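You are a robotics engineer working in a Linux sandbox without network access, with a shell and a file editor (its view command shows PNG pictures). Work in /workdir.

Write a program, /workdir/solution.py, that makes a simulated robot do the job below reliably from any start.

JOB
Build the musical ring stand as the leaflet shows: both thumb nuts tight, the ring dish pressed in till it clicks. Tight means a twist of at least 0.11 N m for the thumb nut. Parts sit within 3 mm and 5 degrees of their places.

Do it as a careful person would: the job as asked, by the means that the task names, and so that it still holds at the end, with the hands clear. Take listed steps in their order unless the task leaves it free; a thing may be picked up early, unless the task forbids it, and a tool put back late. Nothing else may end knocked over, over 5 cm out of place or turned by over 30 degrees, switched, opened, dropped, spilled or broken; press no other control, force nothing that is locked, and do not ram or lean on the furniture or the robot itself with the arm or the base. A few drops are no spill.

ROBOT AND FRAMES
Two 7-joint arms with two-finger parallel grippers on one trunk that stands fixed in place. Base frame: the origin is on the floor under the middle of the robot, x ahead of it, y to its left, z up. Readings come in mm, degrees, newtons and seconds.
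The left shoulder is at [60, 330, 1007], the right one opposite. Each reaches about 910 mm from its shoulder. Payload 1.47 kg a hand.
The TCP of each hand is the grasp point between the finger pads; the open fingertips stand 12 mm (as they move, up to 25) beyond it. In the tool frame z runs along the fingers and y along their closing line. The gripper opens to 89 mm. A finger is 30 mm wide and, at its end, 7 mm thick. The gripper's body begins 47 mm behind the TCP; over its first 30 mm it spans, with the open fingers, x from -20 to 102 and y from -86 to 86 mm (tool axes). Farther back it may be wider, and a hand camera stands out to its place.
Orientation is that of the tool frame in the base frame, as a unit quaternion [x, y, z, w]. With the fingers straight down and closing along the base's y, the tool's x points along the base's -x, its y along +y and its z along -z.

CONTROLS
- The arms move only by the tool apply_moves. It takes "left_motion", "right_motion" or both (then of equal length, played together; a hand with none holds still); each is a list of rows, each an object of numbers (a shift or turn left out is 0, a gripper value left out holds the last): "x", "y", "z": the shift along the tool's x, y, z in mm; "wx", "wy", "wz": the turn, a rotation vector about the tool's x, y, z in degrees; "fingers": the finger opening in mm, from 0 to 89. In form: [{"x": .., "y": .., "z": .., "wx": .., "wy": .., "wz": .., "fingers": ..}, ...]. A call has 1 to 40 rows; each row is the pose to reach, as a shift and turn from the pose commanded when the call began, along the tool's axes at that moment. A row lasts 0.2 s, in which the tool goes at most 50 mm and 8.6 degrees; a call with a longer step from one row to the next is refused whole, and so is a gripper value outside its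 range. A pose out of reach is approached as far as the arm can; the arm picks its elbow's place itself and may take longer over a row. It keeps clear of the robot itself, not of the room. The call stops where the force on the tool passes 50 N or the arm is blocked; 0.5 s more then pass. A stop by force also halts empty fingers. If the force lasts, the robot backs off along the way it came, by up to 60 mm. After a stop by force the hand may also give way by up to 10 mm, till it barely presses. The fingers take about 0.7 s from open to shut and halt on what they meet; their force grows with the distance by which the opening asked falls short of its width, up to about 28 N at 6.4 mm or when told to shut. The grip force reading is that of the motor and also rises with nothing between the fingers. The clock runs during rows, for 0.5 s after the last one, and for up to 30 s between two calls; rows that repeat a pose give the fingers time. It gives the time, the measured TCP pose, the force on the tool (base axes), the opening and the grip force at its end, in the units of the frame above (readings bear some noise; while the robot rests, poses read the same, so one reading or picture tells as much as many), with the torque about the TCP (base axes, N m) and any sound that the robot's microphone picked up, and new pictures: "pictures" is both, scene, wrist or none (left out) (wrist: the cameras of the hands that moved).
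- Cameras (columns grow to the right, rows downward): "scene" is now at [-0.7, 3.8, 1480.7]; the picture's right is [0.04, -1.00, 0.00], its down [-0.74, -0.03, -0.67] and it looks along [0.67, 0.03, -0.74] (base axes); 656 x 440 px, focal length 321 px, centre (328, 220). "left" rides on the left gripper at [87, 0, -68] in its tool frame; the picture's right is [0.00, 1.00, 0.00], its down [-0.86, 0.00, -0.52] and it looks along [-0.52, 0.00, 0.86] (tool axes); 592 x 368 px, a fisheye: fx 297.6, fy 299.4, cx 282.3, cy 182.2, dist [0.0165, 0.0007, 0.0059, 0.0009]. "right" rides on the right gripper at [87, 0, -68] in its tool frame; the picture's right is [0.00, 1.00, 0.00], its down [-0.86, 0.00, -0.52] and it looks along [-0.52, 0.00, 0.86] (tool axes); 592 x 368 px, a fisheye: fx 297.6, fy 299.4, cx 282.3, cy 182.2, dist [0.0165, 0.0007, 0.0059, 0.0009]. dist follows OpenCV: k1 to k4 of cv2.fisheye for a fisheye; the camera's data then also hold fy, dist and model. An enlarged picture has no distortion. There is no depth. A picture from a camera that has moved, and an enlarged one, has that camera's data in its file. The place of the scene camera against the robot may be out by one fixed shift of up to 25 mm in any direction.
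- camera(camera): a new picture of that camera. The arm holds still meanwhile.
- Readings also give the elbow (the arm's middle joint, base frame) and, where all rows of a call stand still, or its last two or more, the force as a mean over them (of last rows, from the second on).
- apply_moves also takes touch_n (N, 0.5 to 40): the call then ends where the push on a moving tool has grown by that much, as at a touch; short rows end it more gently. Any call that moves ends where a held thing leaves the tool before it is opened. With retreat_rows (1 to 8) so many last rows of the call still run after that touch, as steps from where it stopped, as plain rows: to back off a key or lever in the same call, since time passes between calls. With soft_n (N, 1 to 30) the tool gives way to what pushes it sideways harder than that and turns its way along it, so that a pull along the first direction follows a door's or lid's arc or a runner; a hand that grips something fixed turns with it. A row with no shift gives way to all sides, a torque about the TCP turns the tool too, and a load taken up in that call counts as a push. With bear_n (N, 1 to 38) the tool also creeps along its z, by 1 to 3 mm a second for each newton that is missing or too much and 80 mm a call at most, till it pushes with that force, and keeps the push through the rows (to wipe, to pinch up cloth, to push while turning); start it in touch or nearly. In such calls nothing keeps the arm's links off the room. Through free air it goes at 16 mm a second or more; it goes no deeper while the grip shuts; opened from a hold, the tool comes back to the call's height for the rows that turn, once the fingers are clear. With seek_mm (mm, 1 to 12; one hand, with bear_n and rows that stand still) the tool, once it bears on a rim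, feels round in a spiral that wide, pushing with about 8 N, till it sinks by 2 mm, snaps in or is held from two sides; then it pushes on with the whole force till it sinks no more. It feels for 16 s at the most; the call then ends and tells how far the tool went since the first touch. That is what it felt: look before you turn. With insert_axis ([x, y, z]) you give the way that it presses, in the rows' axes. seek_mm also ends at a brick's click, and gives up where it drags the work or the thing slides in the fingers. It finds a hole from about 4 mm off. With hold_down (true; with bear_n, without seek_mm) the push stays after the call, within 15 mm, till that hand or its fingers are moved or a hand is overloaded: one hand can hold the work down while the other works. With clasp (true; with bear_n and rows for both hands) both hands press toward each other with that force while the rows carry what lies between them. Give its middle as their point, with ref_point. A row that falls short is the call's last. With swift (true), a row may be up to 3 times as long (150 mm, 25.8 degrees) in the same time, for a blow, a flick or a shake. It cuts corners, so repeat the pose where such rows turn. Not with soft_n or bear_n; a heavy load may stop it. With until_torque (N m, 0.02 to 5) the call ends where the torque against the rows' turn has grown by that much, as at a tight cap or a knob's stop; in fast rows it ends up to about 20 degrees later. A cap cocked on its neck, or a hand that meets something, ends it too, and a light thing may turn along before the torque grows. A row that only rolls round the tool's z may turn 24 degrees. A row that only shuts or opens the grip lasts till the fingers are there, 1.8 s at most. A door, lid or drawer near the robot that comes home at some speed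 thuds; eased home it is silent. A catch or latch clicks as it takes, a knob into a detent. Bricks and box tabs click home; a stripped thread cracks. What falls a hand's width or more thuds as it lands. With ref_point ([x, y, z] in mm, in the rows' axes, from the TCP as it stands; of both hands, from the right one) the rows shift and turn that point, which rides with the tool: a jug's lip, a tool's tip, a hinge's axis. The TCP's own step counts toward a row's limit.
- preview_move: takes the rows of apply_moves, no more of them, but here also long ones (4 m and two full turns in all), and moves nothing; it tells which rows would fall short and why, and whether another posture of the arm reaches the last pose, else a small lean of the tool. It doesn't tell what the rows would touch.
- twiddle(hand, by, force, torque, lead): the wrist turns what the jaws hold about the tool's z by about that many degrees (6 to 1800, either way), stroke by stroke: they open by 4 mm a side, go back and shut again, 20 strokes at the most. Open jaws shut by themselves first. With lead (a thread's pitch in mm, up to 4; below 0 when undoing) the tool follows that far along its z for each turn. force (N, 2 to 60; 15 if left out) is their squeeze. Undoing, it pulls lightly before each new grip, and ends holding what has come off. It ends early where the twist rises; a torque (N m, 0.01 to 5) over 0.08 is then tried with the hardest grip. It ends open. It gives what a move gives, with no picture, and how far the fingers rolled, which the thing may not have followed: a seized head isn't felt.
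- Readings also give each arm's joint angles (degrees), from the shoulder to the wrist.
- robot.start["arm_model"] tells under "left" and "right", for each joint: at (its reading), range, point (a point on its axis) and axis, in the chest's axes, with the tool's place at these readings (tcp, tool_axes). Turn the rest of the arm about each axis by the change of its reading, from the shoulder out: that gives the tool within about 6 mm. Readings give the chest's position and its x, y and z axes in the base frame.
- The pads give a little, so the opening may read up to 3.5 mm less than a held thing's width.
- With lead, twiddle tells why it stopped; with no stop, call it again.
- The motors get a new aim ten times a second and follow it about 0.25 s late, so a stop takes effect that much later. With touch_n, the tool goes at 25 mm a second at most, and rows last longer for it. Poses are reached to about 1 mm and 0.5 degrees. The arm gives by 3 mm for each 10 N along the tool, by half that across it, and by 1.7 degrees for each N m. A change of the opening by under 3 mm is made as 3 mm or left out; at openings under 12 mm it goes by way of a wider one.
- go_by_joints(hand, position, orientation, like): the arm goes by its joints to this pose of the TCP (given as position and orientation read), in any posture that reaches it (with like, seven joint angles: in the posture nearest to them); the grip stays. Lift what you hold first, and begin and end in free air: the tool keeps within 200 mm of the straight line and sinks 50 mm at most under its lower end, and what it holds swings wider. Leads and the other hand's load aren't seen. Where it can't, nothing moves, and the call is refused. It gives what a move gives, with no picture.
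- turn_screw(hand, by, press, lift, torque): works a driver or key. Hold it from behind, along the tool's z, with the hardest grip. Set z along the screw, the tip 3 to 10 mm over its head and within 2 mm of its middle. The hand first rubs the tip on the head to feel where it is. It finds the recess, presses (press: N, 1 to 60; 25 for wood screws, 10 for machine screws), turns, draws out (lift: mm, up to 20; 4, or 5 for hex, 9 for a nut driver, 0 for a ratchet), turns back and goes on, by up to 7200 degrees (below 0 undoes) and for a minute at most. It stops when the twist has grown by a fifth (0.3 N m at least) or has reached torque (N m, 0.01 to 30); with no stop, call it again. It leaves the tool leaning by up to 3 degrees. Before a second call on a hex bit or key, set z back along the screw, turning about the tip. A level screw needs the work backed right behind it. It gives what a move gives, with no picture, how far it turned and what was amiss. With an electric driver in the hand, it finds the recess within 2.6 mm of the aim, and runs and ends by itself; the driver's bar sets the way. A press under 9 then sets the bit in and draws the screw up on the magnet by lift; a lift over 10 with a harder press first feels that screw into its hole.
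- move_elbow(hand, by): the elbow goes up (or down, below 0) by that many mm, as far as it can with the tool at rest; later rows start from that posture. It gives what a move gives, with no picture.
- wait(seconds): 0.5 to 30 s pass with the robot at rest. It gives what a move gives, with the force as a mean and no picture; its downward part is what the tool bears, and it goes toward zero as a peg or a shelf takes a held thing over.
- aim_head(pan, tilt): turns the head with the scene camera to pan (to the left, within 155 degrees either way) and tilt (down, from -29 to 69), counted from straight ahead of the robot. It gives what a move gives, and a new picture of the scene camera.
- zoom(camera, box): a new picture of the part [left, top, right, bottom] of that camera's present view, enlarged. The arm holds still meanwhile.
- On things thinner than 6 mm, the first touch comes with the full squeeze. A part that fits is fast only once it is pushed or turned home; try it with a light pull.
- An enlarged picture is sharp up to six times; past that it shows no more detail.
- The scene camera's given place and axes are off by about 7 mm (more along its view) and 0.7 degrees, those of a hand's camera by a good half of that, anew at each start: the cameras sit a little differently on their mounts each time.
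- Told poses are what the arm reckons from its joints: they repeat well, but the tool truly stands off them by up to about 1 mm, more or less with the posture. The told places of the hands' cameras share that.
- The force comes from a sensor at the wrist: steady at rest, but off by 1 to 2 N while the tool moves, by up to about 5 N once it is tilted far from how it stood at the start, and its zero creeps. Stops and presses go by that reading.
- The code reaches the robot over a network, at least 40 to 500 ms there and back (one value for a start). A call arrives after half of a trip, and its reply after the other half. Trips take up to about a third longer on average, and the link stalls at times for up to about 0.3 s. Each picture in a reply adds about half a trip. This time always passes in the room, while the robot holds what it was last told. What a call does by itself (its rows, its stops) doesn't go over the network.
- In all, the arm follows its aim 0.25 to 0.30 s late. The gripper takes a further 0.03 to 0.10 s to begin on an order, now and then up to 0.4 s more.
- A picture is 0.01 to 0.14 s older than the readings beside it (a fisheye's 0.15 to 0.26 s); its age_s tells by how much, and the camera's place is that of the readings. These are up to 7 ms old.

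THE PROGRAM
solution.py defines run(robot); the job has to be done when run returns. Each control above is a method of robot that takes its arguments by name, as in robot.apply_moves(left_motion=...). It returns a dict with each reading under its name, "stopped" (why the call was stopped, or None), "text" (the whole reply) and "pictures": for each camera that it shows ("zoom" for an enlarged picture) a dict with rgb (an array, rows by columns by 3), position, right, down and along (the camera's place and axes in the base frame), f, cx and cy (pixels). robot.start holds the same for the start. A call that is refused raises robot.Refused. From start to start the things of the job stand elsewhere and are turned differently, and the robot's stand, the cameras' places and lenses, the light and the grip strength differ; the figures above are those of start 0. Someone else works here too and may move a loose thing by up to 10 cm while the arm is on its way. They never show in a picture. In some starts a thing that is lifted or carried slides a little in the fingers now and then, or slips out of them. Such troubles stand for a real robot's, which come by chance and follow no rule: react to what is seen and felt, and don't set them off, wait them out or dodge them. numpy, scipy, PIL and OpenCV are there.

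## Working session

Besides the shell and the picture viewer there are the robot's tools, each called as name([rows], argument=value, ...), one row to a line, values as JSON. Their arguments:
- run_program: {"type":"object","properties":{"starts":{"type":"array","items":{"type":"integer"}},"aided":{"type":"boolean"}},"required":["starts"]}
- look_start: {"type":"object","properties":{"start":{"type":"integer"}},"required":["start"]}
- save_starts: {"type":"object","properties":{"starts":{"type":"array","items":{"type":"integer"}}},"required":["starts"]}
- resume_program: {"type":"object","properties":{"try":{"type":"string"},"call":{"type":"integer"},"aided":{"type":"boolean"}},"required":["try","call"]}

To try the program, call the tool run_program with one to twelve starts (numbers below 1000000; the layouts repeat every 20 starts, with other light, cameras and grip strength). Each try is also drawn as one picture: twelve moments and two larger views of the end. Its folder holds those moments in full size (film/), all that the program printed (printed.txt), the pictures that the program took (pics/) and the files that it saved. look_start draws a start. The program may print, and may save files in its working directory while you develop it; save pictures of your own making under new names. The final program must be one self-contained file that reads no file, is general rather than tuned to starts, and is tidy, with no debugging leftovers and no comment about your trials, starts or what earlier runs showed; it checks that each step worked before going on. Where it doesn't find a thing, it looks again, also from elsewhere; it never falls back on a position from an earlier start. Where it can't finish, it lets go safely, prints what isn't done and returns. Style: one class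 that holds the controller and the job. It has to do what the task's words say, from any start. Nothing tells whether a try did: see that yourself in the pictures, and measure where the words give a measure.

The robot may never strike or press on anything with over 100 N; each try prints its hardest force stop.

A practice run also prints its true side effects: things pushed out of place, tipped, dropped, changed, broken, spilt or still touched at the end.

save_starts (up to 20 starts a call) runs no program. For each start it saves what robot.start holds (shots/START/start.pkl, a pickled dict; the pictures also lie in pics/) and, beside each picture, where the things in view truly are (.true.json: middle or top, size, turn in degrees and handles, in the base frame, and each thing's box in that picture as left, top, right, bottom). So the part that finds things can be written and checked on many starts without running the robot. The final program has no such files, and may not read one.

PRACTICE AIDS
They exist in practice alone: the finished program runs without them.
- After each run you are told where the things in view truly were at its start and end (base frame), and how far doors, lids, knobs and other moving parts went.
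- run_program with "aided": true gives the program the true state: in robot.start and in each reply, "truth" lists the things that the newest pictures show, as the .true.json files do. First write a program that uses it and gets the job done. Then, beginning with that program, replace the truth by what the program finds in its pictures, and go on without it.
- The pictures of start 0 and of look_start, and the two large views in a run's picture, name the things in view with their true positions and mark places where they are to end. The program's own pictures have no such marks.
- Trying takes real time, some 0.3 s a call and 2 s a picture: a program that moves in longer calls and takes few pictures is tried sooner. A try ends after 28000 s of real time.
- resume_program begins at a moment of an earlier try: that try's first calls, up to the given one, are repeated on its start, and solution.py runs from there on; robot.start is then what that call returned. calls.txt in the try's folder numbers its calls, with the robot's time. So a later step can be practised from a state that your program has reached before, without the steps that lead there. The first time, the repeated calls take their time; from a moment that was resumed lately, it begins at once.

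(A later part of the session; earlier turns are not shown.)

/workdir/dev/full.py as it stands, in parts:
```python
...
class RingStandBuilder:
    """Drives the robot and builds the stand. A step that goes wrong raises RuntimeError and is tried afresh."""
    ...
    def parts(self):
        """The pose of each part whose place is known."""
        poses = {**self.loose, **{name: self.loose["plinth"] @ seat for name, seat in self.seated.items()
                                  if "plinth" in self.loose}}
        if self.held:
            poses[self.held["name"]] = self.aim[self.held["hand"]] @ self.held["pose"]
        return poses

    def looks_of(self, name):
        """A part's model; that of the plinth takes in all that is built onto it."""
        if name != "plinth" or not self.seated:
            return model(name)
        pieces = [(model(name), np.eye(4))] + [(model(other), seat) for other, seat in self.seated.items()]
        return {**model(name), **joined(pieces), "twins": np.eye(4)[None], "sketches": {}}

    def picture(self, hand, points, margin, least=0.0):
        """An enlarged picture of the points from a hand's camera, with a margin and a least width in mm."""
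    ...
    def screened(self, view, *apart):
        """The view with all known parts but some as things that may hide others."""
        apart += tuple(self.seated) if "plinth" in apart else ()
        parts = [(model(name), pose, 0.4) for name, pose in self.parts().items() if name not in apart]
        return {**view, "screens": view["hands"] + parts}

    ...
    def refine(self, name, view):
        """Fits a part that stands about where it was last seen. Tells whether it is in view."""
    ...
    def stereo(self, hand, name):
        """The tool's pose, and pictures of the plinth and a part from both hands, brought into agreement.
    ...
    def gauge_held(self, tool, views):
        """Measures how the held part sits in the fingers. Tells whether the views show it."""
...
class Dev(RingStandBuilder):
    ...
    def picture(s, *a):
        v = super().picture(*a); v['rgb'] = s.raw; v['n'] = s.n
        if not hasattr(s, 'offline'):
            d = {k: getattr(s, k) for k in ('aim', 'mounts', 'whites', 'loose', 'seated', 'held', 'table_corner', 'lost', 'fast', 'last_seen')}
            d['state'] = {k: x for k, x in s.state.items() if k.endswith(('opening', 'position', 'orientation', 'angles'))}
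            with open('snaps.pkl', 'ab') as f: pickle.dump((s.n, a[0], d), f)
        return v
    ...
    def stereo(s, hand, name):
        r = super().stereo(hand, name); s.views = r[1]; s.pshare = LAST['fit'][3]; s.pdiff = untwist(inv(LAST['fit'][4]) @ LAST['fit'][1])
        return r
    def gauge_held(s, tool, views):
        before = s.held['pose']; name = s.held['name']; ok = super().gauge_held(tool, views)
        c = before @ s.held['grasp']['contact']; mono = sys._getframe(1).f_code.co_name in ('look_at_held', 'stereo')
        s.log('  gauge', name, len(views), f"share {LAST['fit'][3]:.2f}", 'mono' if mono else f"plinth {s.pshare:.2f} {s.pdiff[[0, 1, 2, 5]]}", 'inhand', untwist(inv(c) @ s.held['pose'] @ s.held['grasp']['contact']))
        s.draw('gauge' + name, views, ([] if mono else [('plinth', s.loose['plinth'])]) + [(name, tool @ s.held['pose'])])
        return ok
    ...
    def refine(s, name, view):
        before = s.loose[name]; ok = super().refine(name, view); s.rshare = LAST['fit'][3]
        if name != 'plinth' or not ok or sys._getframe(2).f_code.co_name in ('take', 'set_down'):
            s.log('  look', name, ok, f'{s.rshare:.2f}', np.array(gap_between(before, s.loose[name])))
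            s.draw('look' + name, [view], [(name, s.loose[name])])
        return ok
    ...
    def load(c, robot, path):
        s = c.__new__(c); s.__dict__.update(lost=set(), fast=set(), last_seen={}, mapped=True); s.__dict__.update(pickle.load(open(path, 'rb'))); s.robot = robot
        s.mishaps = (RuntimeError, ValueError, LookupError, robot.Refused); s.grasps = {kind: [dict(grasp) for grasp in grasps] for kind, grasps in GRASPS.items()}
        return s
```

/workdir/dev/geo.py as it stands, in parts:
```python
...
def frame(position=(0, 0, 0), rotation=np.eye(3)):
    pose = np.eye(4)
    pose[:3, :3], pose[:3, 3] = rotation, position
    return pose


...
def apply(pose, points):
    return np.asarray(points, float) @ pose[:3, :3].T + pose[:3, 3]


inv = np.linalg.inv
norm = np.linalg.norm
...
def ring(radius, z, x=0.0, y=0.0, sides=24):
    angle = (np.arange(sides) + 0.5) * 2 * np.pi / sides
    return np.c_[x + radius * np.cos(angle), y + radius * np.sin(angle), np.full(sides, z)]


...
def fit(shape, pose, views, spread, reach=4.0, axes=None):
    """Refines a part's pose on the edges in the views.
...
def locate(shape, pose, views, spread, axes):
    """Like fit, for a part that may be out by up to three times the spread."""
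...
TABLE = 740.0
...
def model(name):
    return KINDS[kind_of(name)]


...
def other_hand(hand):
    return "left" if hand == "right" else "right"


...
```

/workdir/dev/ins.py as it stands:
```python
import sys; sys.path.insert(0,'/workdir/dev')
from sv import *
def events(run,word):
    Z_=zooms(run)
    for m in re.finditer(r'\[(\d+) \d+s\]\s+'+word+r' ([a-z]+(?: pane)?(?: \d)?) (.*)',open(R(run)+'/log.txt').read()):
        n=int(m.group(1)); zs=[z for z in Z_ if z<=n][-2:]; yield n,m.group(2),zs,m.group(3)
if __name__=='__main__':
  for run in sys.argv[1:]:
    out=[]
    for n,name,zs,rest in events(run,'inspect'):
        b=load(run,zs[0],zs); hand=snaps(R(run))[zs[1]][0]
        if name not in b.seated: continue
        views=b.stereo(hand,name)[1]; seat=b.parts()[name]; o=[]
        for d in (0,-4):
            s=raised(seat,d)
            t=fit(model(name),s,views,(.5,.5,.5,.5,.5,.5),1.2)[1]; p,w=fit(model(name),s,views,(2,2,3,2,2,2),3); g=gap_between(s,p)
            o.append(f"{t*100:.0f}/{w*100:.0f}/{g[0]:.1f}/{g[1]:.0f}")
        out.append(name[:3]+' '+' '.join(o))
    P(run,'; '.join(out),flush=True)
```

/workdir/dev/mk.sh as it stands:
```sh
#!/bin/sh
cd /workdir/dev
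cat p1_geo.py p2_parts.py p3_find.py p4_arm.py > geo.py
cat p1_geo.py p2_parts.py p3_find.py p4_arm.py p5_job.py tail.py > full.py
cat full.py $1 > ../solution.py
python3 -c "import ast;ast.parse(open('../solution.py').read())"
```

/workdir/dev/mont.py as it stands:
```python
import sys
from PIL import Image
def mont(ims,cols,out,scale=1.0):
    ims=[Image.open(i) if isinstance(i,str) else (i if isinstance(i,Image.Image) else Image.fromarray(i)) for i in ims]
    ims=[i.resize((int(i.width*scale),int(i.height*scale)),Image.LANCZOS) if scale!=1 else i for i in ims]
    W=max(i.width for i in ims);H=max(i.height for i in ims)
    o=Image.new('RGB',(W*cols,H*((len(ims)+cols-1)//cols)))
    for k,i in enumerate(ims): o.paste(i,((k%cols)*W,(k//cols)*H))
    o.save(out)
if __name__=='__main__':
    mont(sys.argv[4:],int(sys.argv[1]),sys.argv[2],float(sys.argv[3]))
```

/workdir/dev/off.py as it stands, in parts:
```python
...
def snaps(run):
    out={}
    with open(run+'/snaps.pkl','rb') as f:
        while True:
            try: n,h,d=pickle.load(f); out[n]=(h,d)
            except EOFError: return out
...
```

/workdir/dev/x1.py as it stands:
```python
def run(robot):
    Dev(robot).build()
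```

```bash
cd /workdir/dev && export OPENBLAS_NUM_THREADS=1 && sh mk.sh x1.py && cat > /tmp/pins.py <<'E'
import sys; sys.path.insert(0,'/workdir/dev')
from ins import *
for run in sys.argv[1:]:
    ev=[e for e in events(run,'inspect') if 'pane' in e[1]]
    for n,name,zs,rest in ev[-2:]:
        b=load(run,zs[0],zs); hand=snaps(R(run))[zs[1]][0]
        views=b.stereo(hand,name)[1]; o=[]
        for k in range(1,5):
            nm=f'pillar {k}'; seat=b.parts()[nm]; vs=[b.screened(v,nm) for v in views]
            ax=b.loose['plinth']@frame(b.seated[nm][:3,3]+(0,0,10))
            p,w=fit(model(nm),seat,vs,(.5,.5,.5,2,2,2),2,ax)
            d=apply(inv(b.loose['plinth'])@p,[0,0,76])-apply(b.seated[nm],[0,0,76])
            o.append(f"{tuple(np.sign(b.seated[nm][:2,3]).astype(int).tolist())}{d.round(1)} {w:.2f}")
        P(run,n,' '.join(o),flush=True)
E
python3 /tmp/pins.py 032_start21 030_start112 033_start29 033_start21 030_start110 033_start35
```

```text
032_start21 519 (-1, -1)[ 0.2 -0.3 -0. ] 0.86 (-1, 1)[0.2 0.1 0. ] 0.90 (1, 1)[-0.1 -0.1  0. ] 0.82 (1, -1)[-0.2  0.4 -0. ] 0.88
030_start112 508 (1, -1)[-0.1  0.2 -0. ] 0.83 (-1, -1)[ 0.4 -0.2 -0.1] 0.89 (-1, 1)[-0.   0.2  0. ] 0.86 (1, 1)[-0.1 -0.1  0.1] 0.87
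030_start112 529 (1, -1)[-0.1  0.  -0.1] 0.83 (-1, -1)[ 0.  -0.1 -0. ] 0.79 (-1, 1)[0.2 0.4 0.1] 0.75 (1, 1)[ 0.1 -0.1 -0. ] 0.84
033_start29 324 (-1, -1)[ 0.  -0.   0.4] 0.85 (1, -1)[ 0.  -0.  -0.2] 0.75 (1, 1)[ 0.1 -0.2 -0.1] 0.83 (-1, 1)[-0.   0.1  0. ] 0.86
033_start29 384 (-1, -1)[-0.1 -0.2 -0. ] 0.82 (1, -1)[0.  0.4 0.1] 0.74 (1, 1)[-0.  -0.2  0.1] 0.95 (-1, 1)[-0.1  0.5 -0.1] 0.82
033_start21 414 (-1, -1)[0.  0.3 0.3] 0.83 (-1, 1)[ 0.1 -0.1  0.2] 0.84 (1, 1)[0.  0.2 0.1] 0.90 (1, -1)[ 0.2 -0.1  0.1] 0.88
033_start21 538 (-1, -1)[0.  0.2 0.4] 0.81 (-1, 1)[-0.2  0.1  0.2] 0.86 (1, 1)[-0.2 -0.   0.1] 0.90 (1, -1)[-0.   0.   0.1] 0.89
030_start110 486 (-1, -1)[ 0.4 -0.2 -0. ] 0.93 (-1, 1)[-0.1  0.1  0. ] 0.89 (1, 1)[-0.5  0.2  0.3] 0.89 (1, -1)[-0.   0.1  0.4] 0.88
030_start110 507 (-1, -1)[-0.  -0.   0.1] 0.83 (-1, 1)[-0.1  0.3  0. ] 0.89 (1, 1)[-0.3  0.1  0.3] 0.85 (1, -1)[-0.3 -0.   0.4] 0.86
033_start35 471 (-1, 1)[ 0.1 -0.2  0.3] 0.85 (1, 1)[-1.1  0.3 -0.3] 0.89 (1, -1)[-0.2  0.2 -0.3] 0.83 (-1, -1)[-0.1 -0.5  0.2] 0.84
033_start35 538 (-1, 1)[0.5 0.  0. ] 0.86 (1, 1)[-0.1 -0.1 -0.4] 0.79 (1, -1)[-0.   0.1 -0.2] 0.86 (-1, -1)[-0.2 -0.2  0.1] 0.85
```

```bash
cd /workdir/dev && export OPENBLAS_NUM_THREADS=1 && cat > /tmp/cov.py <<'E'
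import sys; sys.path.insert(0,'/workdir/dev')
from ins import *
for run in sys.argv[1:]:
    ev=[e for e in events(run,'gauge') if e[1]=='cover 2' or e[1]=='cover' and e[3].startswith('2')]
    for n,name,zs,rest in ev[1:2]:
        b=load(run,zs[0],zs); hand=snaps(R(run))[zs[1]][0]
        tool,views=b.stereo(hand,'cover'); near,far=views
        st=b.looks_of('plinth'); pl=b.loose['plinth']; cv=tool@b.held['pose']
        ray=pl[:3,3]+(0,0,50)-far['camera'][:3,3]
        o=[f'z{pl[2,3]:.1f} ray{(ray/norm(ray)).round(2)} {norm(ray):.0f}']
        for tag,shape,pose,v in (('stand',st,pl,b.screened(far,'plinth')),('plinth',model('plinth'),pl,{**far,'screens':far['screens'][:2]+[(model(k),p,.4) for k,p in b.parts().items() if k!='plinth']}),('nearstand',st,pl,b.screened(near,'plinth')),('cover',model('cover'),cv,far)):
            p,w=fit(shape,pose,[v],(3,3,3,0,0,.5),1.5,frame(pose[:3,3]))
            o.append(f"{tag}{(p[:3,3]-pose[:3,3]).round(1)} {w:.2f}")
        P(run,n,' '.join(o),flush=True)
E
python3 /tmp/cov.py 032_start21 030_start112 033_start29 033_start27 031_start20 033_start35 033_start21 030_start110 030_start113 030_start114 031_start23
```

```text
032_start21 906 z741.2 ray[-0.01  0.88 -0.48] 597 stand[ 0.  -0.1  0.1] 0.68 plinth[ 0.2  6.  -4. ] 0.86 nearstand[ 0.8 -2.   0.5] 0.54 cover[ 0.  0. -0.] 0.88
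030_start112 542 z740.9 ray[ 0.08  0.86 -0.51] 554 stand[ 0.   0.2 -0.2] 0.66 plinth[ 0.2  3.  -2.5] 0.76 nearstand[ 0.  -1.  -5.2] 0.71 cover[ 0.1  0.3 -0.2] 0.89
033_start29 427 z740.7 ray[ 0.09  0.85 -0.52] 544 stand[-0.  -0.1  0.2] 0.57 plinth[-0.2  1.8 -1.1] 0.84 nearstand[-1.4  0.1  2.3] 0.35 cover[-0.  -0.1  0.1] 0.75
033_start27 650 z741.1 ray[ 0.09 -0.87 -0.49] 585 stand[ 0.  -0.4 -0.3] 0.68 plinth[-0.1 -2.4 -1.9] 0.71 nearstand[ 0.5  0.1 -1.4] 0.34 cover[ 0.1 -0.5 -0.3] 0.78
031_start20 599 z740.1 ray[ 0.08  0.86 -0.5 ] 556 stand[ 0.   0.3 -0.2] 0.68 plinth[ 0.1  1.8 -1.5] 0.81 nearstand[-1.  -0.1 -6.1] 0.36 cover[ 0.1  0.3 -0.2] 0.81
033_start35 586 z740.1 ray[ 0.09  0.86 -0.51] 560 stand[-0.  -0.3  0.2] 0.71 plinth[ 0.1  1.9 -1.8] 0.92 nearstand[-0.   1.8  1.1] 0.84 cover[-0.1 -0.3  0.2] 0.85
033_start21 583 z739.8 ray[-0.01  0.88 -0.48] 600 stand[-0.  -0.2  0.1] 0.67 plinth[ 0.1  3.8 -2.5] 0.93 nearstand[ 0.1  1.6 -0. ] 0.84 cover[-0.   0.1 -0. ] 0.84
030_start110 520 z739.0 ray[ 0.13  0.85 -0.52] 536 stand[-0.1 -0.9  0.7] 0.71 plinth[-0.1  0.1 -0.2] 0.86 nearstand[0. 0. 0.] 0.00 cover[-0.1 -0.7  0.4] 0.85
030_start113 580 z739.2 ray[ 0.01  0.88 -0.48] 602 stand[-0.  -0.4  0.2] 0.70 plinth[-0.2  0.6 -0.7] 0.94 nearstand[0.7 1.1 2.3] 0.78 cover[-0.  -0.5  0.2] 0.89
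030_start114 523 z739.1 ray[ 0.14  0.85 -0.51] 546 stand[ 0.  -0.5  0.5] 0.66 plinth[-0.1 -0.5 -0.1] 0.76 nearstand[ 0.1  0.4 -0.2] 1.00 cover[-0.1 -0.5  0.2] 0.87
031_start23 733 z739.1 ray[ 0.07  0.84 -0.54] 525 stand[-0.  -0.2  0.2] 0.77 plinth[-0.  -0.6  0.1] 0.96 nearstand[0.1 0.5 4.3] 0.68 cover[-0.  -0.4  0.3] 0.80
```

```bash
cd /workdir && for f in runs/03*/log.txt; do n=$(grep -c "gauge movement 2" $f); if [ $n -gt 3 ]; then echo $f $n; fi; done; grep -n "movement\|lower" runs/033_start21/log.txt | sed -n 2,32p | cut -c1-170
```

```text
runs/030_start110/log.txt 4
runs/031_start36/log.txt 8
runs/032_start35/log.txt 11
12:[61 170s] survey 8s [] [ 366. -316.] {'plinth': [526.0, 102.0], 'cover': [706.0, 373.0], 'pane holder': [481.0, 329.0], 'pillar holder': [641.0, -146.0], 'movement': [
16:[73 196s]   lower -0.6 [0.1, 0.4, -2.6]
19:[77 200s] route movement right pick [ 490. -180.  766.   25.    0.] place [497.  54. 785. -89.   0.] w 42 None 0.4s
20:[82 214s]   look movement True 0.83 [0.98 0.07]
22:[91 230s]   gauge movement 2 share 0.72 plinth 0.89 [-1.18  0.21  2.1  -0.38] inhand [ 0.82  0.04 -0.33 -0.03  0.08  0.36]
23:[94 233s]   gauge movement 2 share 0.72 plinth 0.87 [-1.73  0.23  1.71 -0.07] inhand [-0.07  0.07  0.06 -0.1   0.04 -0.11]
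24:[97 239s]   lower -0.4 [-1.3, -1.1, 4.2]
25:[102 243s]   inspect movement 0.73 [ 0.   -0.33 -0.01 -0.22  0.01  0.22]
26:[102 243s] === saved movement
32:[119 276s]   lower -0.3 [-0.7, -2.3, 3.9]
40:[141 311s]   lower 0.1 [-1.4, -2.1, 6.2]
48:[163 346s]   lower -0.3 [-0.9, -1.8, 5.8]
57:[188 384s]   lower 6.8 [0.8, -0.3, -0.1]
59:[194 391s]   lower -0.5 [0.2, -1.2, 3.5]
74:[245 504s]   lower 0.8 [-2.3, 1.6, 5.1]
97:[325 690s]   lower -0.7 [-0.6, 0.9, 1.6]
124:[409 906s]   lower 0.6 [-1.1, 0.4, 1.0]
130:[420 932s]   lower 2.1 [-0.9, 0.7, 0.4]
147:[470 1092s]   lower 0.8 [1.2, 0.2, 1.3]
156:[487 1151s]   lower 1.0 [1.6, 0.1, 1.1]
170:[533 1264s]   lower 0.9 [-2.5, 1.0, 4.3]
189:[586 1383s]   lower -0.1 [-1.9, 1.4, 3.1]
197:[603 1412s]   lower -0.4 [-2.2, -1.2, 0.0]
204:[626 1459s]   lower 4.1 [-0.9, 0.5, -0.5]
206:[637 1484s]   lower 2.8 [-1.4, 0.0, 1.2]
```

```bash
cd /workdir && grep -n "movement\|lower" runs/032_start35/log.txt | sed -n 2,28p | cut -c1-170; cd runs/032_start35; ls | grep gaugemov | tr '\n' ' '; f=($(ls o*gaugemov*)); python3 ../../dev/mont.py 1 /tmp/m.png 0.9 ${f[1]} ${f[-1]}
```

```text
9:[40 110s]   lower -3.3 [-0.6, -0.3, 0.4]
14:[57 146s]   lower -0.3 [0.0, -0.5, -2.5]
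17:[61 150s] route movement right pick [ 496. -177.  766.   48.    0.] place [544.   6. 786. -87.   0.] w 42 True 0.5s
18:[66 167s]   look movement True 0.84 [0.45 0.18]
20:[75 185s]   gauge movement 2 share 0.44 plinth 0.64 [-1.05  1.55 -0.1   0.3 ] inhand [-2.27  0.77  1.57  0.25 -0.53 -2.05]
21:[78 191s]   gauge movement 2 share 0.46 plinth 0.64 [-1.03  1.19 -0.01  0.31] inhand [-0.12  0.39  0.34  0.22 -0.66  0.6 ]
22:[80 198s]   lower 14.0 [0.1, -0.2, 0.9]
23:[83 199s]   gauge movement 2 share 0.50 plinth 0.63 [-1.12  1.3  -0.02  0.31] inhand [ 0.05  0.23 -0.02  0.25 -0.01  0.44]
24:[85 206s]   lower 13.8 [-0.1, 0.0, 1.0]
25:[88 208s]   gauge movement 2 share 0.50 plinth 0.64 [-1.24  1.48  0.01  0.3 ] inhand [ 0.22  0.04 -0.09  0.23 -0.09  0.02]
26:[91 213s]   gauge movement 2 share 0.51 plinth 0.62 [-1.25  1.06 -0.09  0.29] inhand [-0.13  0.08  0.12  0.08 -0.12 -0.01]
27:[93 221s]   lower 10.8 [-0.2, 0.1, -0.3]
28:[96 222s]   gauge movement 2 share 0.49 plinth 0.62 [-1.02  0.86 -0.01  0.31] inhand [ 0.29 -0.04 -0.09 -0.04  0.59 -0.06]
29:[99 228s]   gauge movement 2 share 0.48 plinth 0.62 [-1.27  1.07 -0.05  0.3 ] inhand [-0.37  0.05  0.01 -0.08 -0.4   0.1 ]
30:[101 235s]   lower 13.7 [-0.1, 0.3, 0.0]
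31:[104 237s]   gauge movement 2 share 0.50 plinth 0.64 [-1.21  1.1  -0.09  0.33] inhand [ 0.12  0.01 -0.14 -0.04 -0.36  0.08]
32:[106 244s]   lower 13.7 [-0.1, -0.1, -0.4]
33:[109 246s]   gauge movement 2 share 0.50 plinth 0.63 [-1.21  0.92 -0.07  0.33] inhand [-0.01  0.02  0.13  0.16 -0.21 -0.06]
34:[112 251s]   gauge movement 2 share 0.49 plinth 0.63 [-1.47  1.07  0.04  0.31] inhand [-0.04 -0.02 -0.    0.11  0.03 -0.02]
35:[114 259s]   lower 12.2 [0.5, 1.6, 0.6]
36:[117 260s]   gauge movement 2 share 0.50 plinth 0.62 [-0.85  1.16 -0.02  0.33] inhand [ 0.1  -0.02 -0.03 -0.04  0.05  0.04]
37:[120 270s]   lower 0.9 [-1.1, -1.8, 7.1]
38:[125 275s]   inspect movement 0.73 [ 0.16  0.02 -0.13  0.01 -0.01 -0.36]
39:[125 275s] === saved movement
45:[142 314s]   lower 0.9 [-1.5, 0.7, 5.8]
53:[166 365s]   lower 7.3 [-0.1, -1.3, 0.3]
55:[172 374s]   lower -1.1 [0.0, -3.2, 2.2]
o0075_gaugemovement.jpg o0078_gaugemovement.jpg o0083_gaugemovement.jpg o0088_gaugemovement.jpg o0091_gaugemovement.jpg o0096_gaugemovement.jpg o0099_gaugemovement.jpg o0104_gaugemovement.jpg o0109_gaugemovement.jpg o0112_gaugemovement.jpg o0117_gaugemovement.jpg 
```

View /tmp/m.png

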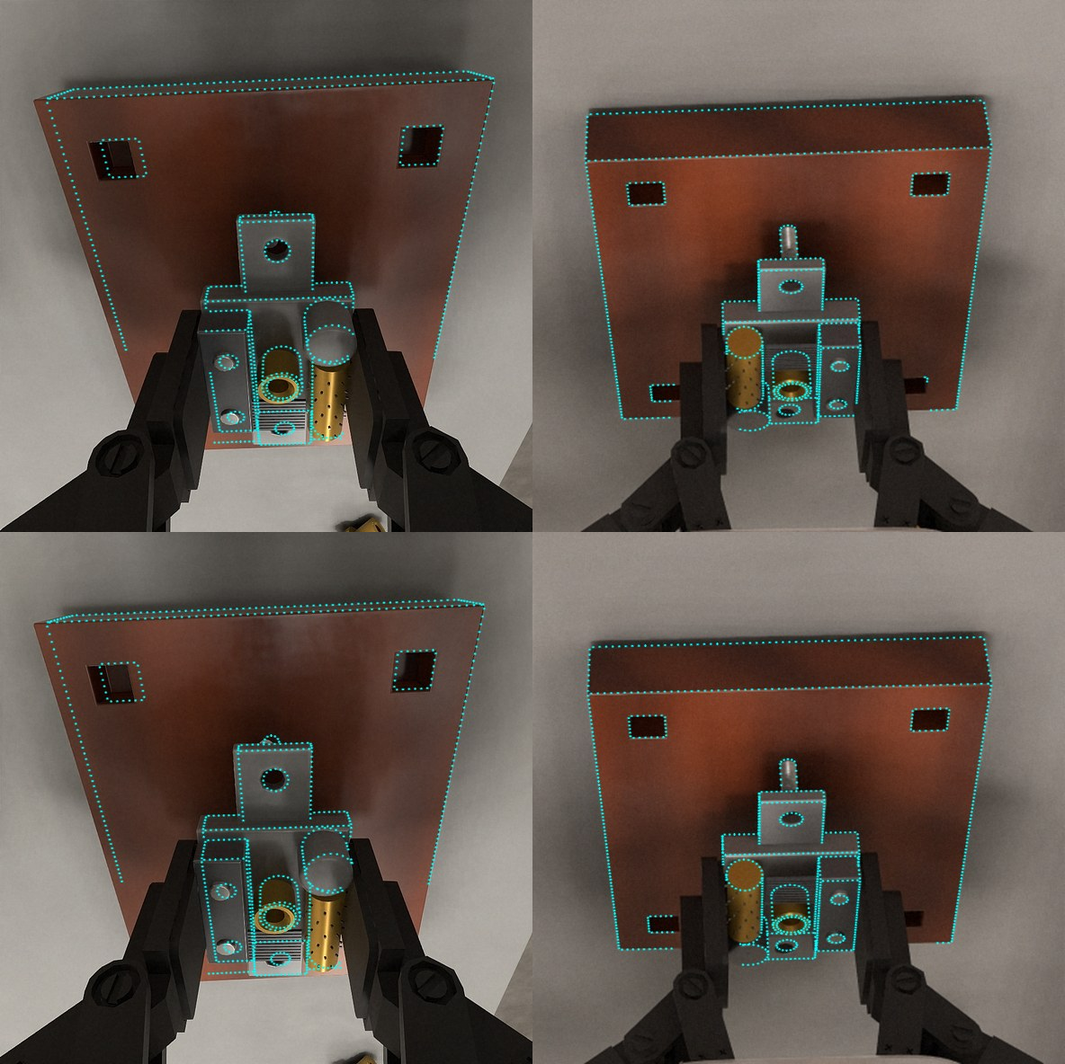

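```bash
cd /workdir && grep -h "cal " runs/029*/log.txt runs/030*/log.txt runs/031*/log.txt runs/032*/log.txt | cut -d']' -f2- | cut -c1-70 | paste - - | head -40; echo; grep "cal " runs/03[23]_start35/log.txt; for f in runs/029*/log.txt runs/03[0-3]*/log.txt; do echo -n "$(echo $f | cut -d/ -f2) "; grep "gauge movement 2" $f | head -1 | sed 's/.*share/share/' | cut -c1-70; done
```

```text
 cal left 0.82 [-1.48  1.29 -2.96  0.24 -0.15  0.1 ]	 cal right 0.83 [ 0.38 -1.5  -0.23  0.44 -0.11  0.03]
 cal left 0.90 [-3.42 -1.09 -2.82  0.45  0.46 -0.18]	 cal right 0.87 [ 0.54  0.09  0.56  0.07 -0.07  0.  ]
 cal left 0.82 [-1.02 -1.75  2.45 -0.15 -0.29  0.04]	 cal right 0.68 [-0.33 -1.47  0.09 -0.09  0.12  0.23]
 cal left 0.82 [-1.9  -3.26  4.99  0.63 -0.23 -0.07]	 cal right 0.73 [ 1.36 -3.23  4.82  0.05  0.08  0.26]
 cal left 0.92 [ 1.73  0.88  1.73  0.35 -0.14 -0.46]	 cal right 0.71 [-1.84  4.35 -6.65 -0.04  0.06  0.  ]
 cal left 0.86 [ 0.89  1.75  0.83 -0.34 -0.22  0.07]	 cal right 0.71 [-0.63 -0.71 -0.71  0.21 -0.15  0.35]
 cal left 0.90 [-0.96 -0.55 -0.12  0.53  0.34 -0.02]	 cal right 0.83 [ 2.05 -0.99  0.98 -0.15  0.02 -0.12]
 cal left 0.80 [-1.18 -2.    0.6   0.27 -0.26  0.18]	 cal right 0.75 [ 0.49 -1.32 -0.9   0.06  0.09 -0.08]
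 cal left 0.94 [ 5.53 -0.9   3.42  0.29 -0.29  0.03]	 cal right 0.83 [ 2.1   1.21  0.12  0.04 -0.45  0.07]
 cal left 0.82 [-3.14  4.37  8.65 -0.27 -0.2  -0.16]	 cal right 0.87 [ 0.38 -1.39  3.49  0.09  0.37  0.56]
 cal left 0.91 [-1.43 -2.02 -1.63 -0.23 -0.41  0.02]	 cal right 0.83 [-0.37 -3.22  3.1  -0.13 -0.54 -0.08]
 cal left 0.93 [-3.18  1.99 -2.85 -0.24 -0.13  0.22]	 cal right 0.72 [ 2.29 -0.88 -6.7  -0.14  0.38  0.26]
 cal left 0.78 [-1.72 -1.33  8.57  0.15  0.02  0.02]	 cal right 0.75 [ 1.06 -2.6  -1.81  0.4  -0.02 -0.03]
 cal left 0.72 [-0.27  2.55 -2.78  0.14  0.23 -0.07]	 cal right 0.80 [-0.81  1.18 -3.21  0.47  0.23 -0.06]
 cal left 0.91 [ 0.69 -1.61 -3.48 -0.26 -0.29  0.37]	 cal right 0.74 [-0.94  1.13  5.66  0.13 -0.02 -0.24]
 cal left 0.83 [-0.21 -0.87  4.73  0.12  0.17  0.05]	 cal right 0.74 [ 3.31 -3.87  4.54 -0.34  0.37  0.27]
 cal left 0.86 [-4.79 -0.97 -1.55 -0.25 -0.32 -0.4 ]	 cal right 0.84 [ 5.02  1.57 -7.62 -0.01 -0.06 -0.18]
 cal left 0.85 [-3.87 -0.66 10.42  0.28  0.31  0.39]	 cal right 0.74 [-0.38 -2.05  1.6  -0.1   0.36  0.49]
 cal left 0.82 [ 2.17 -1.68 -2.56  0.43 -0.49  0.39]	 cal right 0.87 [-3.46  1.89  0.14 -0.08 -0.08 -0.17]
 cal left 0.92 [-0.72  0.21  1.43 -0.14  0.08  0.26]	 cal right 0.85 [ 2.17  2.84 -2.93 -0.36  0.09  0.13]
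 cal left 0.85 [-1.41 -1.53 -5.7   0.09  0.37  0.19]	 cal right 0.85 [ 1.37 -1.11 -4.58  0.19 -0.21 -0.11]
 cal left 0.91 [ 2.13  1.49  0.84 -0.43 -0.16 -0.07]	 cal right 0.67 [ 6.92 -1.42 -3.34  0.09  0.07  0.32]
 cal left 0.92 [ 1.65 -4.1   9.92 -0.05 -0.44 -0.06]	 cal right 0.73 [2.62 1.49 1.4  0.48 0.37 0.4 ]
 cal left 0.82 [ 2.2  -2.78 -0.3   0.05  0.14  0.02]	 cal right 0.82 [ 0.71 -0.92 -3.83 -0.22 -0.06  0.5 ]

runs/032_start35/log.txt:[9 13s] cal left 0.82 [ 2.2  -2.78 -0.3   0.05  0.14  0.02]
runs/032_start35/log.txt:[16 21s] cal right 0.82 [ 0.71 -0.92 -3.83 -0.22 -0.06  0.5 ]
runs/033_start35/log.txt:[9 13s] cal left 0.82 [ 2.21 -2.79 -0.28  0.04  0.14  0.02]
runs/033_start35/log.txt:[16 21s] cal right 0.83 [ 0.72 -0.96 -3.83 -0.25 -0.07  0.5 ]
029_start100 share 0.61 plinth 0.78 [-0.42  1.58  1.82 -0.07] inhand [-0.   -0.18 -
029_start101 share 0.72 plinth 0.98 [ 0.01  2.38  0.62 -0.13] inhand [ 0.7   0.01 -
029_start102 share 0.61 plinth 0.92 [ 0.85  1.96  1.55 -0.09] inhand [-0.26  0.18  
029_start103 share 0.63 plinth 0.95 [-0.54  1.62  1.85  0.11] inhand [-0.46  0.05 -
029_start104 029_start105 share 0.62 plinth 0.77 [-1.27 -0.84  1.97  0.02] inhand [-0.25 -0.01 -
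029_start106 share 0.72 plinth 0.89 [ 0.07 -0.76  0.83 -0.02] inhand [-0.06 -0.01 -
029_start107 share 0.64 plinth 0.93 [ 2.88 -1.09  1.05 -0.16] inhand [-0.52  0.1  -
029_start108 share 0.67 plinth 0.95 [-1.8   0.37  1.69 -0.09] inhand [ 0.05 -0.01 -
029_start109 share 0.68 plinth 0.97 [ 0.19 -2.    1.26 -0.1 ] inhand [ 0.04  0.08 -
030_start110 share 0.72 plinth 0.98 [-0.89 -0.87  2.24 -0.1 ] inhand [-0.   -0.05 -
030_start111 share 0.71 plinth 0.97 [ 0.82 -0.81 -0.25  0.  ] inhand [-0.57 -0.03  
030_start112 share 0.72 plinth 0.87 [2.26 1.34 0.51 0.2 ] inhand [-0.48 -0.02  0.31
030_start113 share 0.69 plinth 0.93 [-1.17 -1.81  1.53 -0.  ] inhand [-0.12  0.01 -
030_start114 share 0.59 plinth 0.68 [-0.14  0.74  1.9  -0.03] inhand [-0.19  0.07 -
030_start115 share 0.64 plinth 0.94 [-0.13  0.21  1.84 -0.08] inhand [-0.64  0.19  
031_start19 share 0.66 plinth 0.85 [-0.63 -2.47  0.72  0.18] inhand [-0.18 -0.11 -
031_start20 share 0.69 plinth 0.91 [ 0.53  0.15  2.2  -0.02] inhand [-0.07  0.11 -
031_start23 031_start36 share 0.63 plinth 0.60 [-1.42 -1.78  0.12 -0.26] inhand [-2.1  -0.36  
032_start21 share 0.71 plinth 0.90 [-0.98  0.24  2.24 -0.13] inhand [-0.22  0.03 -
032_start27 share 0.64 plinth 0.86 [-0.99  0.54  1.95 -0.03] inhand [-0.09  0.07 -
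032_start29 share 0.67 plinth 0.94 [-1.02  1.37  1.32 -0.05] inhand [ 0.61  0.1  -
032_start35 share 0.44 plinth 0.64 [-1.05  1.55 -0.1   0.3 ] inhand [-2.27  0.77  
033_start21 share 0.72 plinth 0.89 [-1.18  0.21  2.1  -0.38] inhand [ 0.82  0.04 -
033_start27 share 0.63 plinth 0.85 [ 0.98 -0.54  1.87 -0.05] inhand [-0.03  0.   -
033_start29 share 0.66 plinth 0.94 [ 0.86 -1.34  1.   -0.04] inhand [ 0.54  0.17 -
033_start35 share 0.49 plinth 0.65 [-0.79  1.73 -0.08  0.33] inhand [-1.17  0.72  
```

```bash
cd /workdir/dev && export OPENBLAS_NUM_THREADS=1 && cat > /tmp/nz.py <<'E'
import sys; sys.path.insert(0,'/workdir/dev')
from ins import *
word=sys.argv[1]
for run in sys.argv[2:]:
  o=[]
  for word in sys.argv[1].split(','):
    ev=[e for e in events(run,'gauge') if e[1].startswith(word) and (e[1]==word+' 2' and not e[3].startswith(('1 ','2 ')) or e[3].startswith('2'))]
    for n,name,zs,rest in ev[:1]:
        b=load(run,zs[0],zs); hand=snaps(R(run))[zs[1]][0]
        stand=b.looks_of('plinth'); far,near=(b.picture(h,ring(10,TABLE,600,0),8) for h in (other_hand(hand),hand))
        z0=b.loose['plinth'][2,3]; b.refine('plinth',far); pl=b.loose['plinth']; o.append(f'| {word[:4]} {hand[0]} z{z0:.1f}>{pl[2,3]:.1f}')
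        for sp in ((2,2,.5,0,0,.4),(2,2,2,0,0,.4)):
            p,w=locate(stand,pl,[b.screened(near,'plinth')],sp,pl); o.append(f"{p[2,3]-740:.1f}:{w:.2f}")
  P(run,' '.join(o),flush=True)
E
python3 /tmp/nz.py movement,pillar,short 032_start35 031_start36 030_start114 030_start110 030_start111 030_start112 030_start113 030_start115 031_start19 031_start20 032_start21 032_start27 032_start29
```

```text
Traceback (most recent call last):
  File "/tmp/nz.py", line 11, in <module>
    z0=b.loose['plinth'][2,3]; b.refine('plinth',far); pl=b.loose['plinth']; o.append(f'| {word[:4]} {hand[0]} z{z0:.1f}>{pl[2,3]:.1f}')
                               ~~~~~~~~^^^^^^^^^^^^^^
  File "/workdir/dev/full.py", line 2088, in refine
    if name != 'plinth' or not ok or sys._getframe(2).f_code.co_name in ('take', 'set_down'):
                                     ~~~~~~~~~~~~~^^^
ValueError: call stack is not deep enough
```

```bash
cd /workdir/dev && export OPENBLAS_NUM_THREADS=1 && sed -i "s/b.refine('plinth',far)/RingStandBuilder.refine(b,'plinth',far)/" /tmp/nz.py && python3 /tmp/nz.py movement,pillar,short 032_start35 031_start36 030_start114 030_start110 030_start111 030_start112 030_start113 030_start115 031_start19 031_start20 032_start21 032_start27 032_start29
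```

```text
032_start35 | move r z739.2>737.7 -2.4:0.64 1.1:0.98 | pill l z740.2>740.9 -0.9:0.79 -1.2:0.79 | shor l z739.7>741.9 -0.3:0.77 -0.4:0.77
031_start36 | move r z739.0>738.3 -1.6:0.60 1.1:0.95 | pill l z739.2>740.0 -0.4:0.90 -0.4:0.89
030_start114 | move r z740.0>738.1 -0.0:0.68 0.5:0.96 | pill r z739.6>737.7 -0.2:0.83 0.4:0.86 | shor l z739.0>740.0 -1.0:0.72 -1.1:0.72
030_start110 | move r z738.3>738.0 0.2:0.98 0.3:0.98 | pill r z740.0>738.4 0.0:0.77 0.3:0.77 | shor l z740.2>742.0 -0.6:0.80 -0.9:0.82
030_start111 | move l z739.5>739.7 -0.6:0.97 -0.6:0.97
030_start112 | move l z738.8>738.3 -1.1:0.87 -1.1:0.88 | pill l z738.5>738.3 -1.7:0.73 -1.7:0.73 | shor l z739.8>740.2 -0.1:0.69 -0.2:0.69
030_start113 | move r z739.2>738.4 -0.0:0.93 0.0:0.93 | pill r z738.5>738.3 -0.2:0.80 -0.1:0.80 | shor l z739.4>739.2 -1.3:0.75 -1.4:0.75
030_start115 | move r z738.8>738.8 0.7:0.94 0.8:0.93 | pill l z739.0>738.6 -1.2:0.71 -1.1:0.72
031_start19 | move r z740.7>739.4 0.1:0.85 0.5:0.84 | pill r z739.8>738.8 0.1:0.81 0.3:0.82
031_start20 | move r z738.9>737.7 -0.1:0.91 0.0:0.92 | pill r z739.3>737.5 -0.7:0.74 -0.0:0.76
032_start21 | move r z738.4>738.0 0.2:0.90 0.4:0.91 | pill r z739.5>737.9 -1.1:0.78 -0.9:0.77
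032_start27 | move r z739.9>737.9 -0.1:0.86 0.2:0.86 | pill r z739.8>738.6 -0.3:0.90 -0.1:0.90 | shor l z740.3>740.6 -0.1:0.74 -0.2:0.75
032_start29 | move r z740.0>738.9 0.2:0.94 0.3:0.94 | pill r z739.1>738.3 -1.7:0.64 -0.6:0.71
```

```bash
cd /workdir/dev && export OPENBLAS_NUM_THREADS=1 && cat > /tmp/cov2.py <<'E'
import sys; sys.path.insert(0,'/workdir/dev')
from ins import *
for run in sys.argv[1:]:
    ev=[e for e in events(run,'gauge') if e[1]=='cover 2' or e[1]=='cover' and e[3].startswith('2')]
    for n,name,zs,rest in ev[1:2]:
        b=load(run,zs[0],zs); hand=snaps(R(run))[zs[1]][0]
        far,near=(b.picture(h,ring(10,TABLE,600,0),8) for h in (other_hand(hand),hand))
        RingStandBuilder.refine(b,'plinth',far); pl=b.loose['plinth']; st=b.looks_of('plinth')
        RingStandBuilder.gauge_held(b,near['tool'],[b.screened(near,'cover')]); cv=near['tool']@b.held['pose']
        o=[hand[0],f'stand z{pl[2,3]-740:.1f}']
        p,w=locate(st,pl,[b.screened(far,'plinth')],(2,2,2,0,0,.4),frame(pl[:3,3])); o.append(f"{(p[:3,3]-pl[:3,3]).round(1)} {w:.2f} | cover")
        for sp in ((2,2,.5,0,0,.4),(2,2,2,0,0,.4)):
            p,w=locate(model('cover'),cv,[b.screened(far,'cover')],sp,frame(cv[:3,3])); o.append(f"{(p[:3,3]-cv[:3,3]).round(1)} {w:.2f}")
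        P(run,n,' '.join(o),flush=True)
E
python3 /tmp/cov2.py 032_start21 030_start112 033_start29 033_start27 031_start20 033_start35 033_start21 030_start110 030_start113 030_start114 031_start23
```

```text
032_start21 906 l stand z1.1 [ 0.  -0.1  0.1] 0.68 | cover [-0.  -0.5 -0.2] 0.87 [-0.  -0.5 -0.2] 0.88
030_start112 542 l stand z0.3 [ 0.   0.2 -0.1] 0.66 | cover [ 0.8 -0.4 -0.6] 0.89 [ 0.8 -0.1 -0.8] 0.88
033_start29 427 l stand z1.1 [-0.  -0.1  0.1] 0.56 | cover [0.1 0.1 0.4] 0.75 [0.1 0.  0.5] 0.75
033_start27 650 r stand z-0.7 [ 0.  -0.5 -0.3] 0.67 | cover [-0.7  0.6 -1.8] 0.78 [-0.6  0.2 -2. ] 0.78
031_start20 599 l stand z-0.1 [ 0.   0.2 -0.1] 0.68 | cover [ 0.8  1.9 -0.2] 0.80 [ 0.8  2.  -0.3] 0.80
033_start35 586 l stand z1.0 [-0.  -0.3  0.3] 0.72 | cover [2.3 3.1 1. ] 0.88 [1.9 1.6 1.8] 0.81
033_start21 583 l stand z-0.3 [-0.  -0.1  0.1] 0.67 | cover [-0.1  0.1 -0.1] 0.84 [-0.1  0.1 -0.1] 0.84
030_start110 520 l stand z1.0 [-0.1 -0.9  0.7] 0.73 | cover [ 0.1 -0.   2. ] 0.84 [ 0.  -0.7  2.4] 0.85
030_start113 580 l stand z0.1 [-0.  -0.4  0.3] 0.70 | cover [1.2 0.8 0.8] 0.89 [1.2 0.3 1.1] 0.88
030_start114 523 l stand z0.6 [-0.  -0.5  0.5] 0.67 | cover [0.  0.9 1.5] 0.87 [-0.   0.4  1.7] 0.86
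031_start23 733 l stand z0.3 [-0.  -0.2  0.2] 0.77 | cover [-0.   0.2  1.3] 0.80 [-0.  -0.3  1.5] 0.79
```

```bash
cd /workdir && grep -n "drag\|hunt\|route.*pane" runs/033_start27/log.txt | cut -c1-170 | sed -n 1,40p; echo; grep -n "drag\|route.*pane.*None" runs/033_start35/log.txt | cut -c1-170; cat /tmp/v1.py
```

```text
69:[202 345s] route long pane 1 left pick [608. 205. 808.  87.   0.] place [557.   2. 821.   1.   0.] w 4 None 0.5s
73:[233 417s] hunt long pane 1 [567. 117.] True 1.08 [660. 143. 751.] [-0.22  0.97 -0.01]  13s
76:[233 417s] route long pane 1 None
77:[233 417s] route long pane 1 None
78:[233 417s] drag long pane 1 [660. 143. 753.] ('left', array([660., 142., 781.]), array([ 0.,  0., -1.]), array([ 60., 104.])) 3s
84:[253 488s] hunt long pane 1 [718. 245.] True 1.03 [713. 230. 740.] [-0.    1.   -0.04]  11s
86:[253 488s] route long pane 1 left pick [678. 234. 764.  -5.   0.] place [ 551. -141.  827.   -0.   20.] w 54 hand_over [ 610. -181.  842.  180.  -20.] 1.3s
90:[285 573s] hunt long pane 1 [717. 211.] True 1.07 [786. 236. 739.] [-0.02  1.    0.02]  12s
93:[285 573s] route long pane 1 left pick [752. 239. 764.  -5.   0.] place [ 687. -134.  846.  180.  -20.] w 54 hand_over [ 627. -174.  833.  180.  -20.] 1.2s
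105:[324 656s] route long pane 2 left pick [564. 208. 808. -93.   0.] place [557.   2. 822.   1.   0.] w 4 None 0.4s
109:[355 732s] hunt long pane 2 [546. 157.] True 1.13 [511. 172. 749.] [-0.    0.93  0.36]  13s
112:[355 732s] route long pane 2 None
113:[355 732s] drag long pane 2 [511. 172. 751.] ('right', array([511., 172., 781.]), array([ 0.,  0., -1.]), array([ 0., 30.])) 4s
118:[377 808s] hunt long pane 2 [511. 203.] True 1.13 [507. 188. 741.] [ 0.    1.   -0.02]  14s
120:[377 808s] route long pane 2 None
121:[377 808s] drag long pane 2 [507. 188. 742.] ('right', array([507., 188., 768.]), array([ 0.,  0., -1.]), array([ 0., 30.])) 6s
126:[400 893s] hunt long pane 2 [507. 220.] True 1.04 [507. 218. 740.] [ 0.03 -1.    0.01]  12s
128:[400 893s] route long pane 2 None
129:[400 893s] drag long pane 2 [507. 218. 742.] ('left', array([507., 218., 768.]), array([ 0.,  0., -1.]), array([ 0., 30.])) 6s
134:[415 947s] hunt long pane 2 [508. 247.] True 1.02 [509. 248. 740.] [0.01 1.   0.04]  15s
136:[415 947s] route long pane 2 None
137:[415 947s] drag long pane 2 [509. 248. 742.] ('left', array([510., 248., 768.]), array([ 0.,  0., -1.]), array([ 0., 30.])) 7s
142:[430 1004s] hunt long pane 2 [510. 277.] True 0.95 [512. 277. 739.] [ 0.01 -1.   -0.02]  15s
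144:[430 1004s] route long pane 2 left pick [514. 312. 764.  87.   0.] place [ 552. -134.  873.  180.  -20.] w 54 hand_over [ 607. -174.  901.  180.  -20.] 1.3s
156:[469 1089s] route short pane 1 left pick [581.  79. 809.  -2.   0.] place [616. -41. 821.  91.   0.] w 4 None 0.5s
160:[500 1162s] hunt short pane 1 [570.  78.] True 1.10 [585.  78. 778.] [-0.16  0.05 -0.99]  11s
163:[500 1162s] route short pane 1 left pick [580.  77. 811.  -4.   9.] place [616. -41. 821.  91.   0.] w 4 None 0.4s
171:[522 1207s] route short pane 2 left pick [583. 120. 808.  -2.   0.] place [499. -41. 821.  91.   0.] w 4 None 0.4s
175:[553 1277s] hunt short pane 2 [484. -28.] True 1.05 [532. -52. 778.] [-0.25  0.96  0.11]  11s
178:[553 1277s] route short pane 2 left pick [528. -42. 795. -93.  -6.] place [ 653. -154.  839.   81.  -23.] w 75 hand_over [ 655. -181.  833.  180.  -20.] 1.3s
197:[632 1445s] hunt cover [542. -29.] True 1.28 [581. -24. 831.] [0.12 0.   0.99]  14s

63:[192 405s] route long pane 1 left pick [560. 428. 807.  91.   0.] place [588.   9. 822.  93.   0.] w 4 None 0.5s
71:[224 488s] route long pane 1 left pick [555. 428. 807. -89.   1.] place [588.   9. 822.  93.   0.] w 4 None 0.4s
80:[263 615s] route long pane 1 left pick [550. 428. 807. -88.   0.] place [588.   9. 822.  93.   0.] w 4 None 0.4s
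88:[286 672s] route long pane 2 left pick [510. 427. 812.  91.   0.] place [500.   4. 821.  93.   0.] w 4 None 0.3s
97:[325 789s] route long pane 2 None
98:[325 789s] drag long pane 2 [447. 368. 742.] ('left', array([447., 367., 768.]), array([ 0.,  0., -1.]), array([ 0., 30.])) 6s
105:[341 855s] route long pane 2 None
106:[341 855s] drag long pane 2 [448. 397. 742.] ('left', array([448., 397., 768.]), array([ 0.,  0., -1.]), array([ 0., 30.])) 7s
113:[358 924s] route long pane 2 None
114:[358 924s] drag long pane 2 [448. 427. 742.] ('left', array([449., 427., 768.]), array([ 0.,  0., -1.]), array([ 0., 30.])) 7s
121:[374 985s] route long pane 2 None
122:[374 985s] drag long pane 2 [449. 456. 742.] ('left', array([449., 456., 768.]), array([ 0.,  0., -1.]), array([ 0., 30.])) 7s
149:[449 1171s] route short pane 1 left pick [540. 301. 808.   1.   0.] place [542.  64. 823.   3.   0.] w 4 None 0.4s
157:[471 1218s] route short pane 2 left pick [539. 333. 806.   3.  -1.] place [547. -53. 822.   2.   0.] w 4 None 0.4s
import sys; sys.path.insert(0,'/workdir/dev')
from mc import *
def top(b,name):
    h=b.height_map(name); im=cv2.cvtColor(np.uint8(np.clip(255-(h-TABLE)*2-40*(h>TABLE),0,255)),cv2.COLOR_GRAY2BGR)
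    x,y=MAP_CORNER[:,None,None]+CELL*np.indices(MAP_SIZE); im[((x<b.table_corner[0])|(y<b.table_corner[1]))&(h<=TABLE)]=(255,220,200)
    im[cells(apply(b.loose[name],np.vstack([model(name)['edges'][:,:3],model(name)['faces'][:,:3]])))]=(0,0,255)
    return im[80:390,150:620][::-1,::-1]
if __name__=='__main__':
    ims=[]
    for name,run,ri,p,yaw in [('pillar 3','025_start3',0,(658,-175),94),('pillar 3','023_start17',0,(551,-166),-38),('pillar 3','025_start3',0,(586,-102),164),('pillar 3','023_start17',0,(522,-48),28),('short pane 2','025_start3',0,(588,72),-171),('dish','025_start5',1,(663,-69),-149-180),('dish','025_start8',1,(627,54),-72),('movement','025_start7',0,(839,-139),152),('dish','025_start5',1,(663,-69),-149)]:
        b=state(run,name); b.loose[name]=flat(*p,0,yaw)@model(name)['rests'][ri][0]; ims.append(top(b,name))
    cv2.imwrite('/tmp/m.png',np.vstack([np.hstack(ims[i:i+3]) for i in (0,3,6)]))
```

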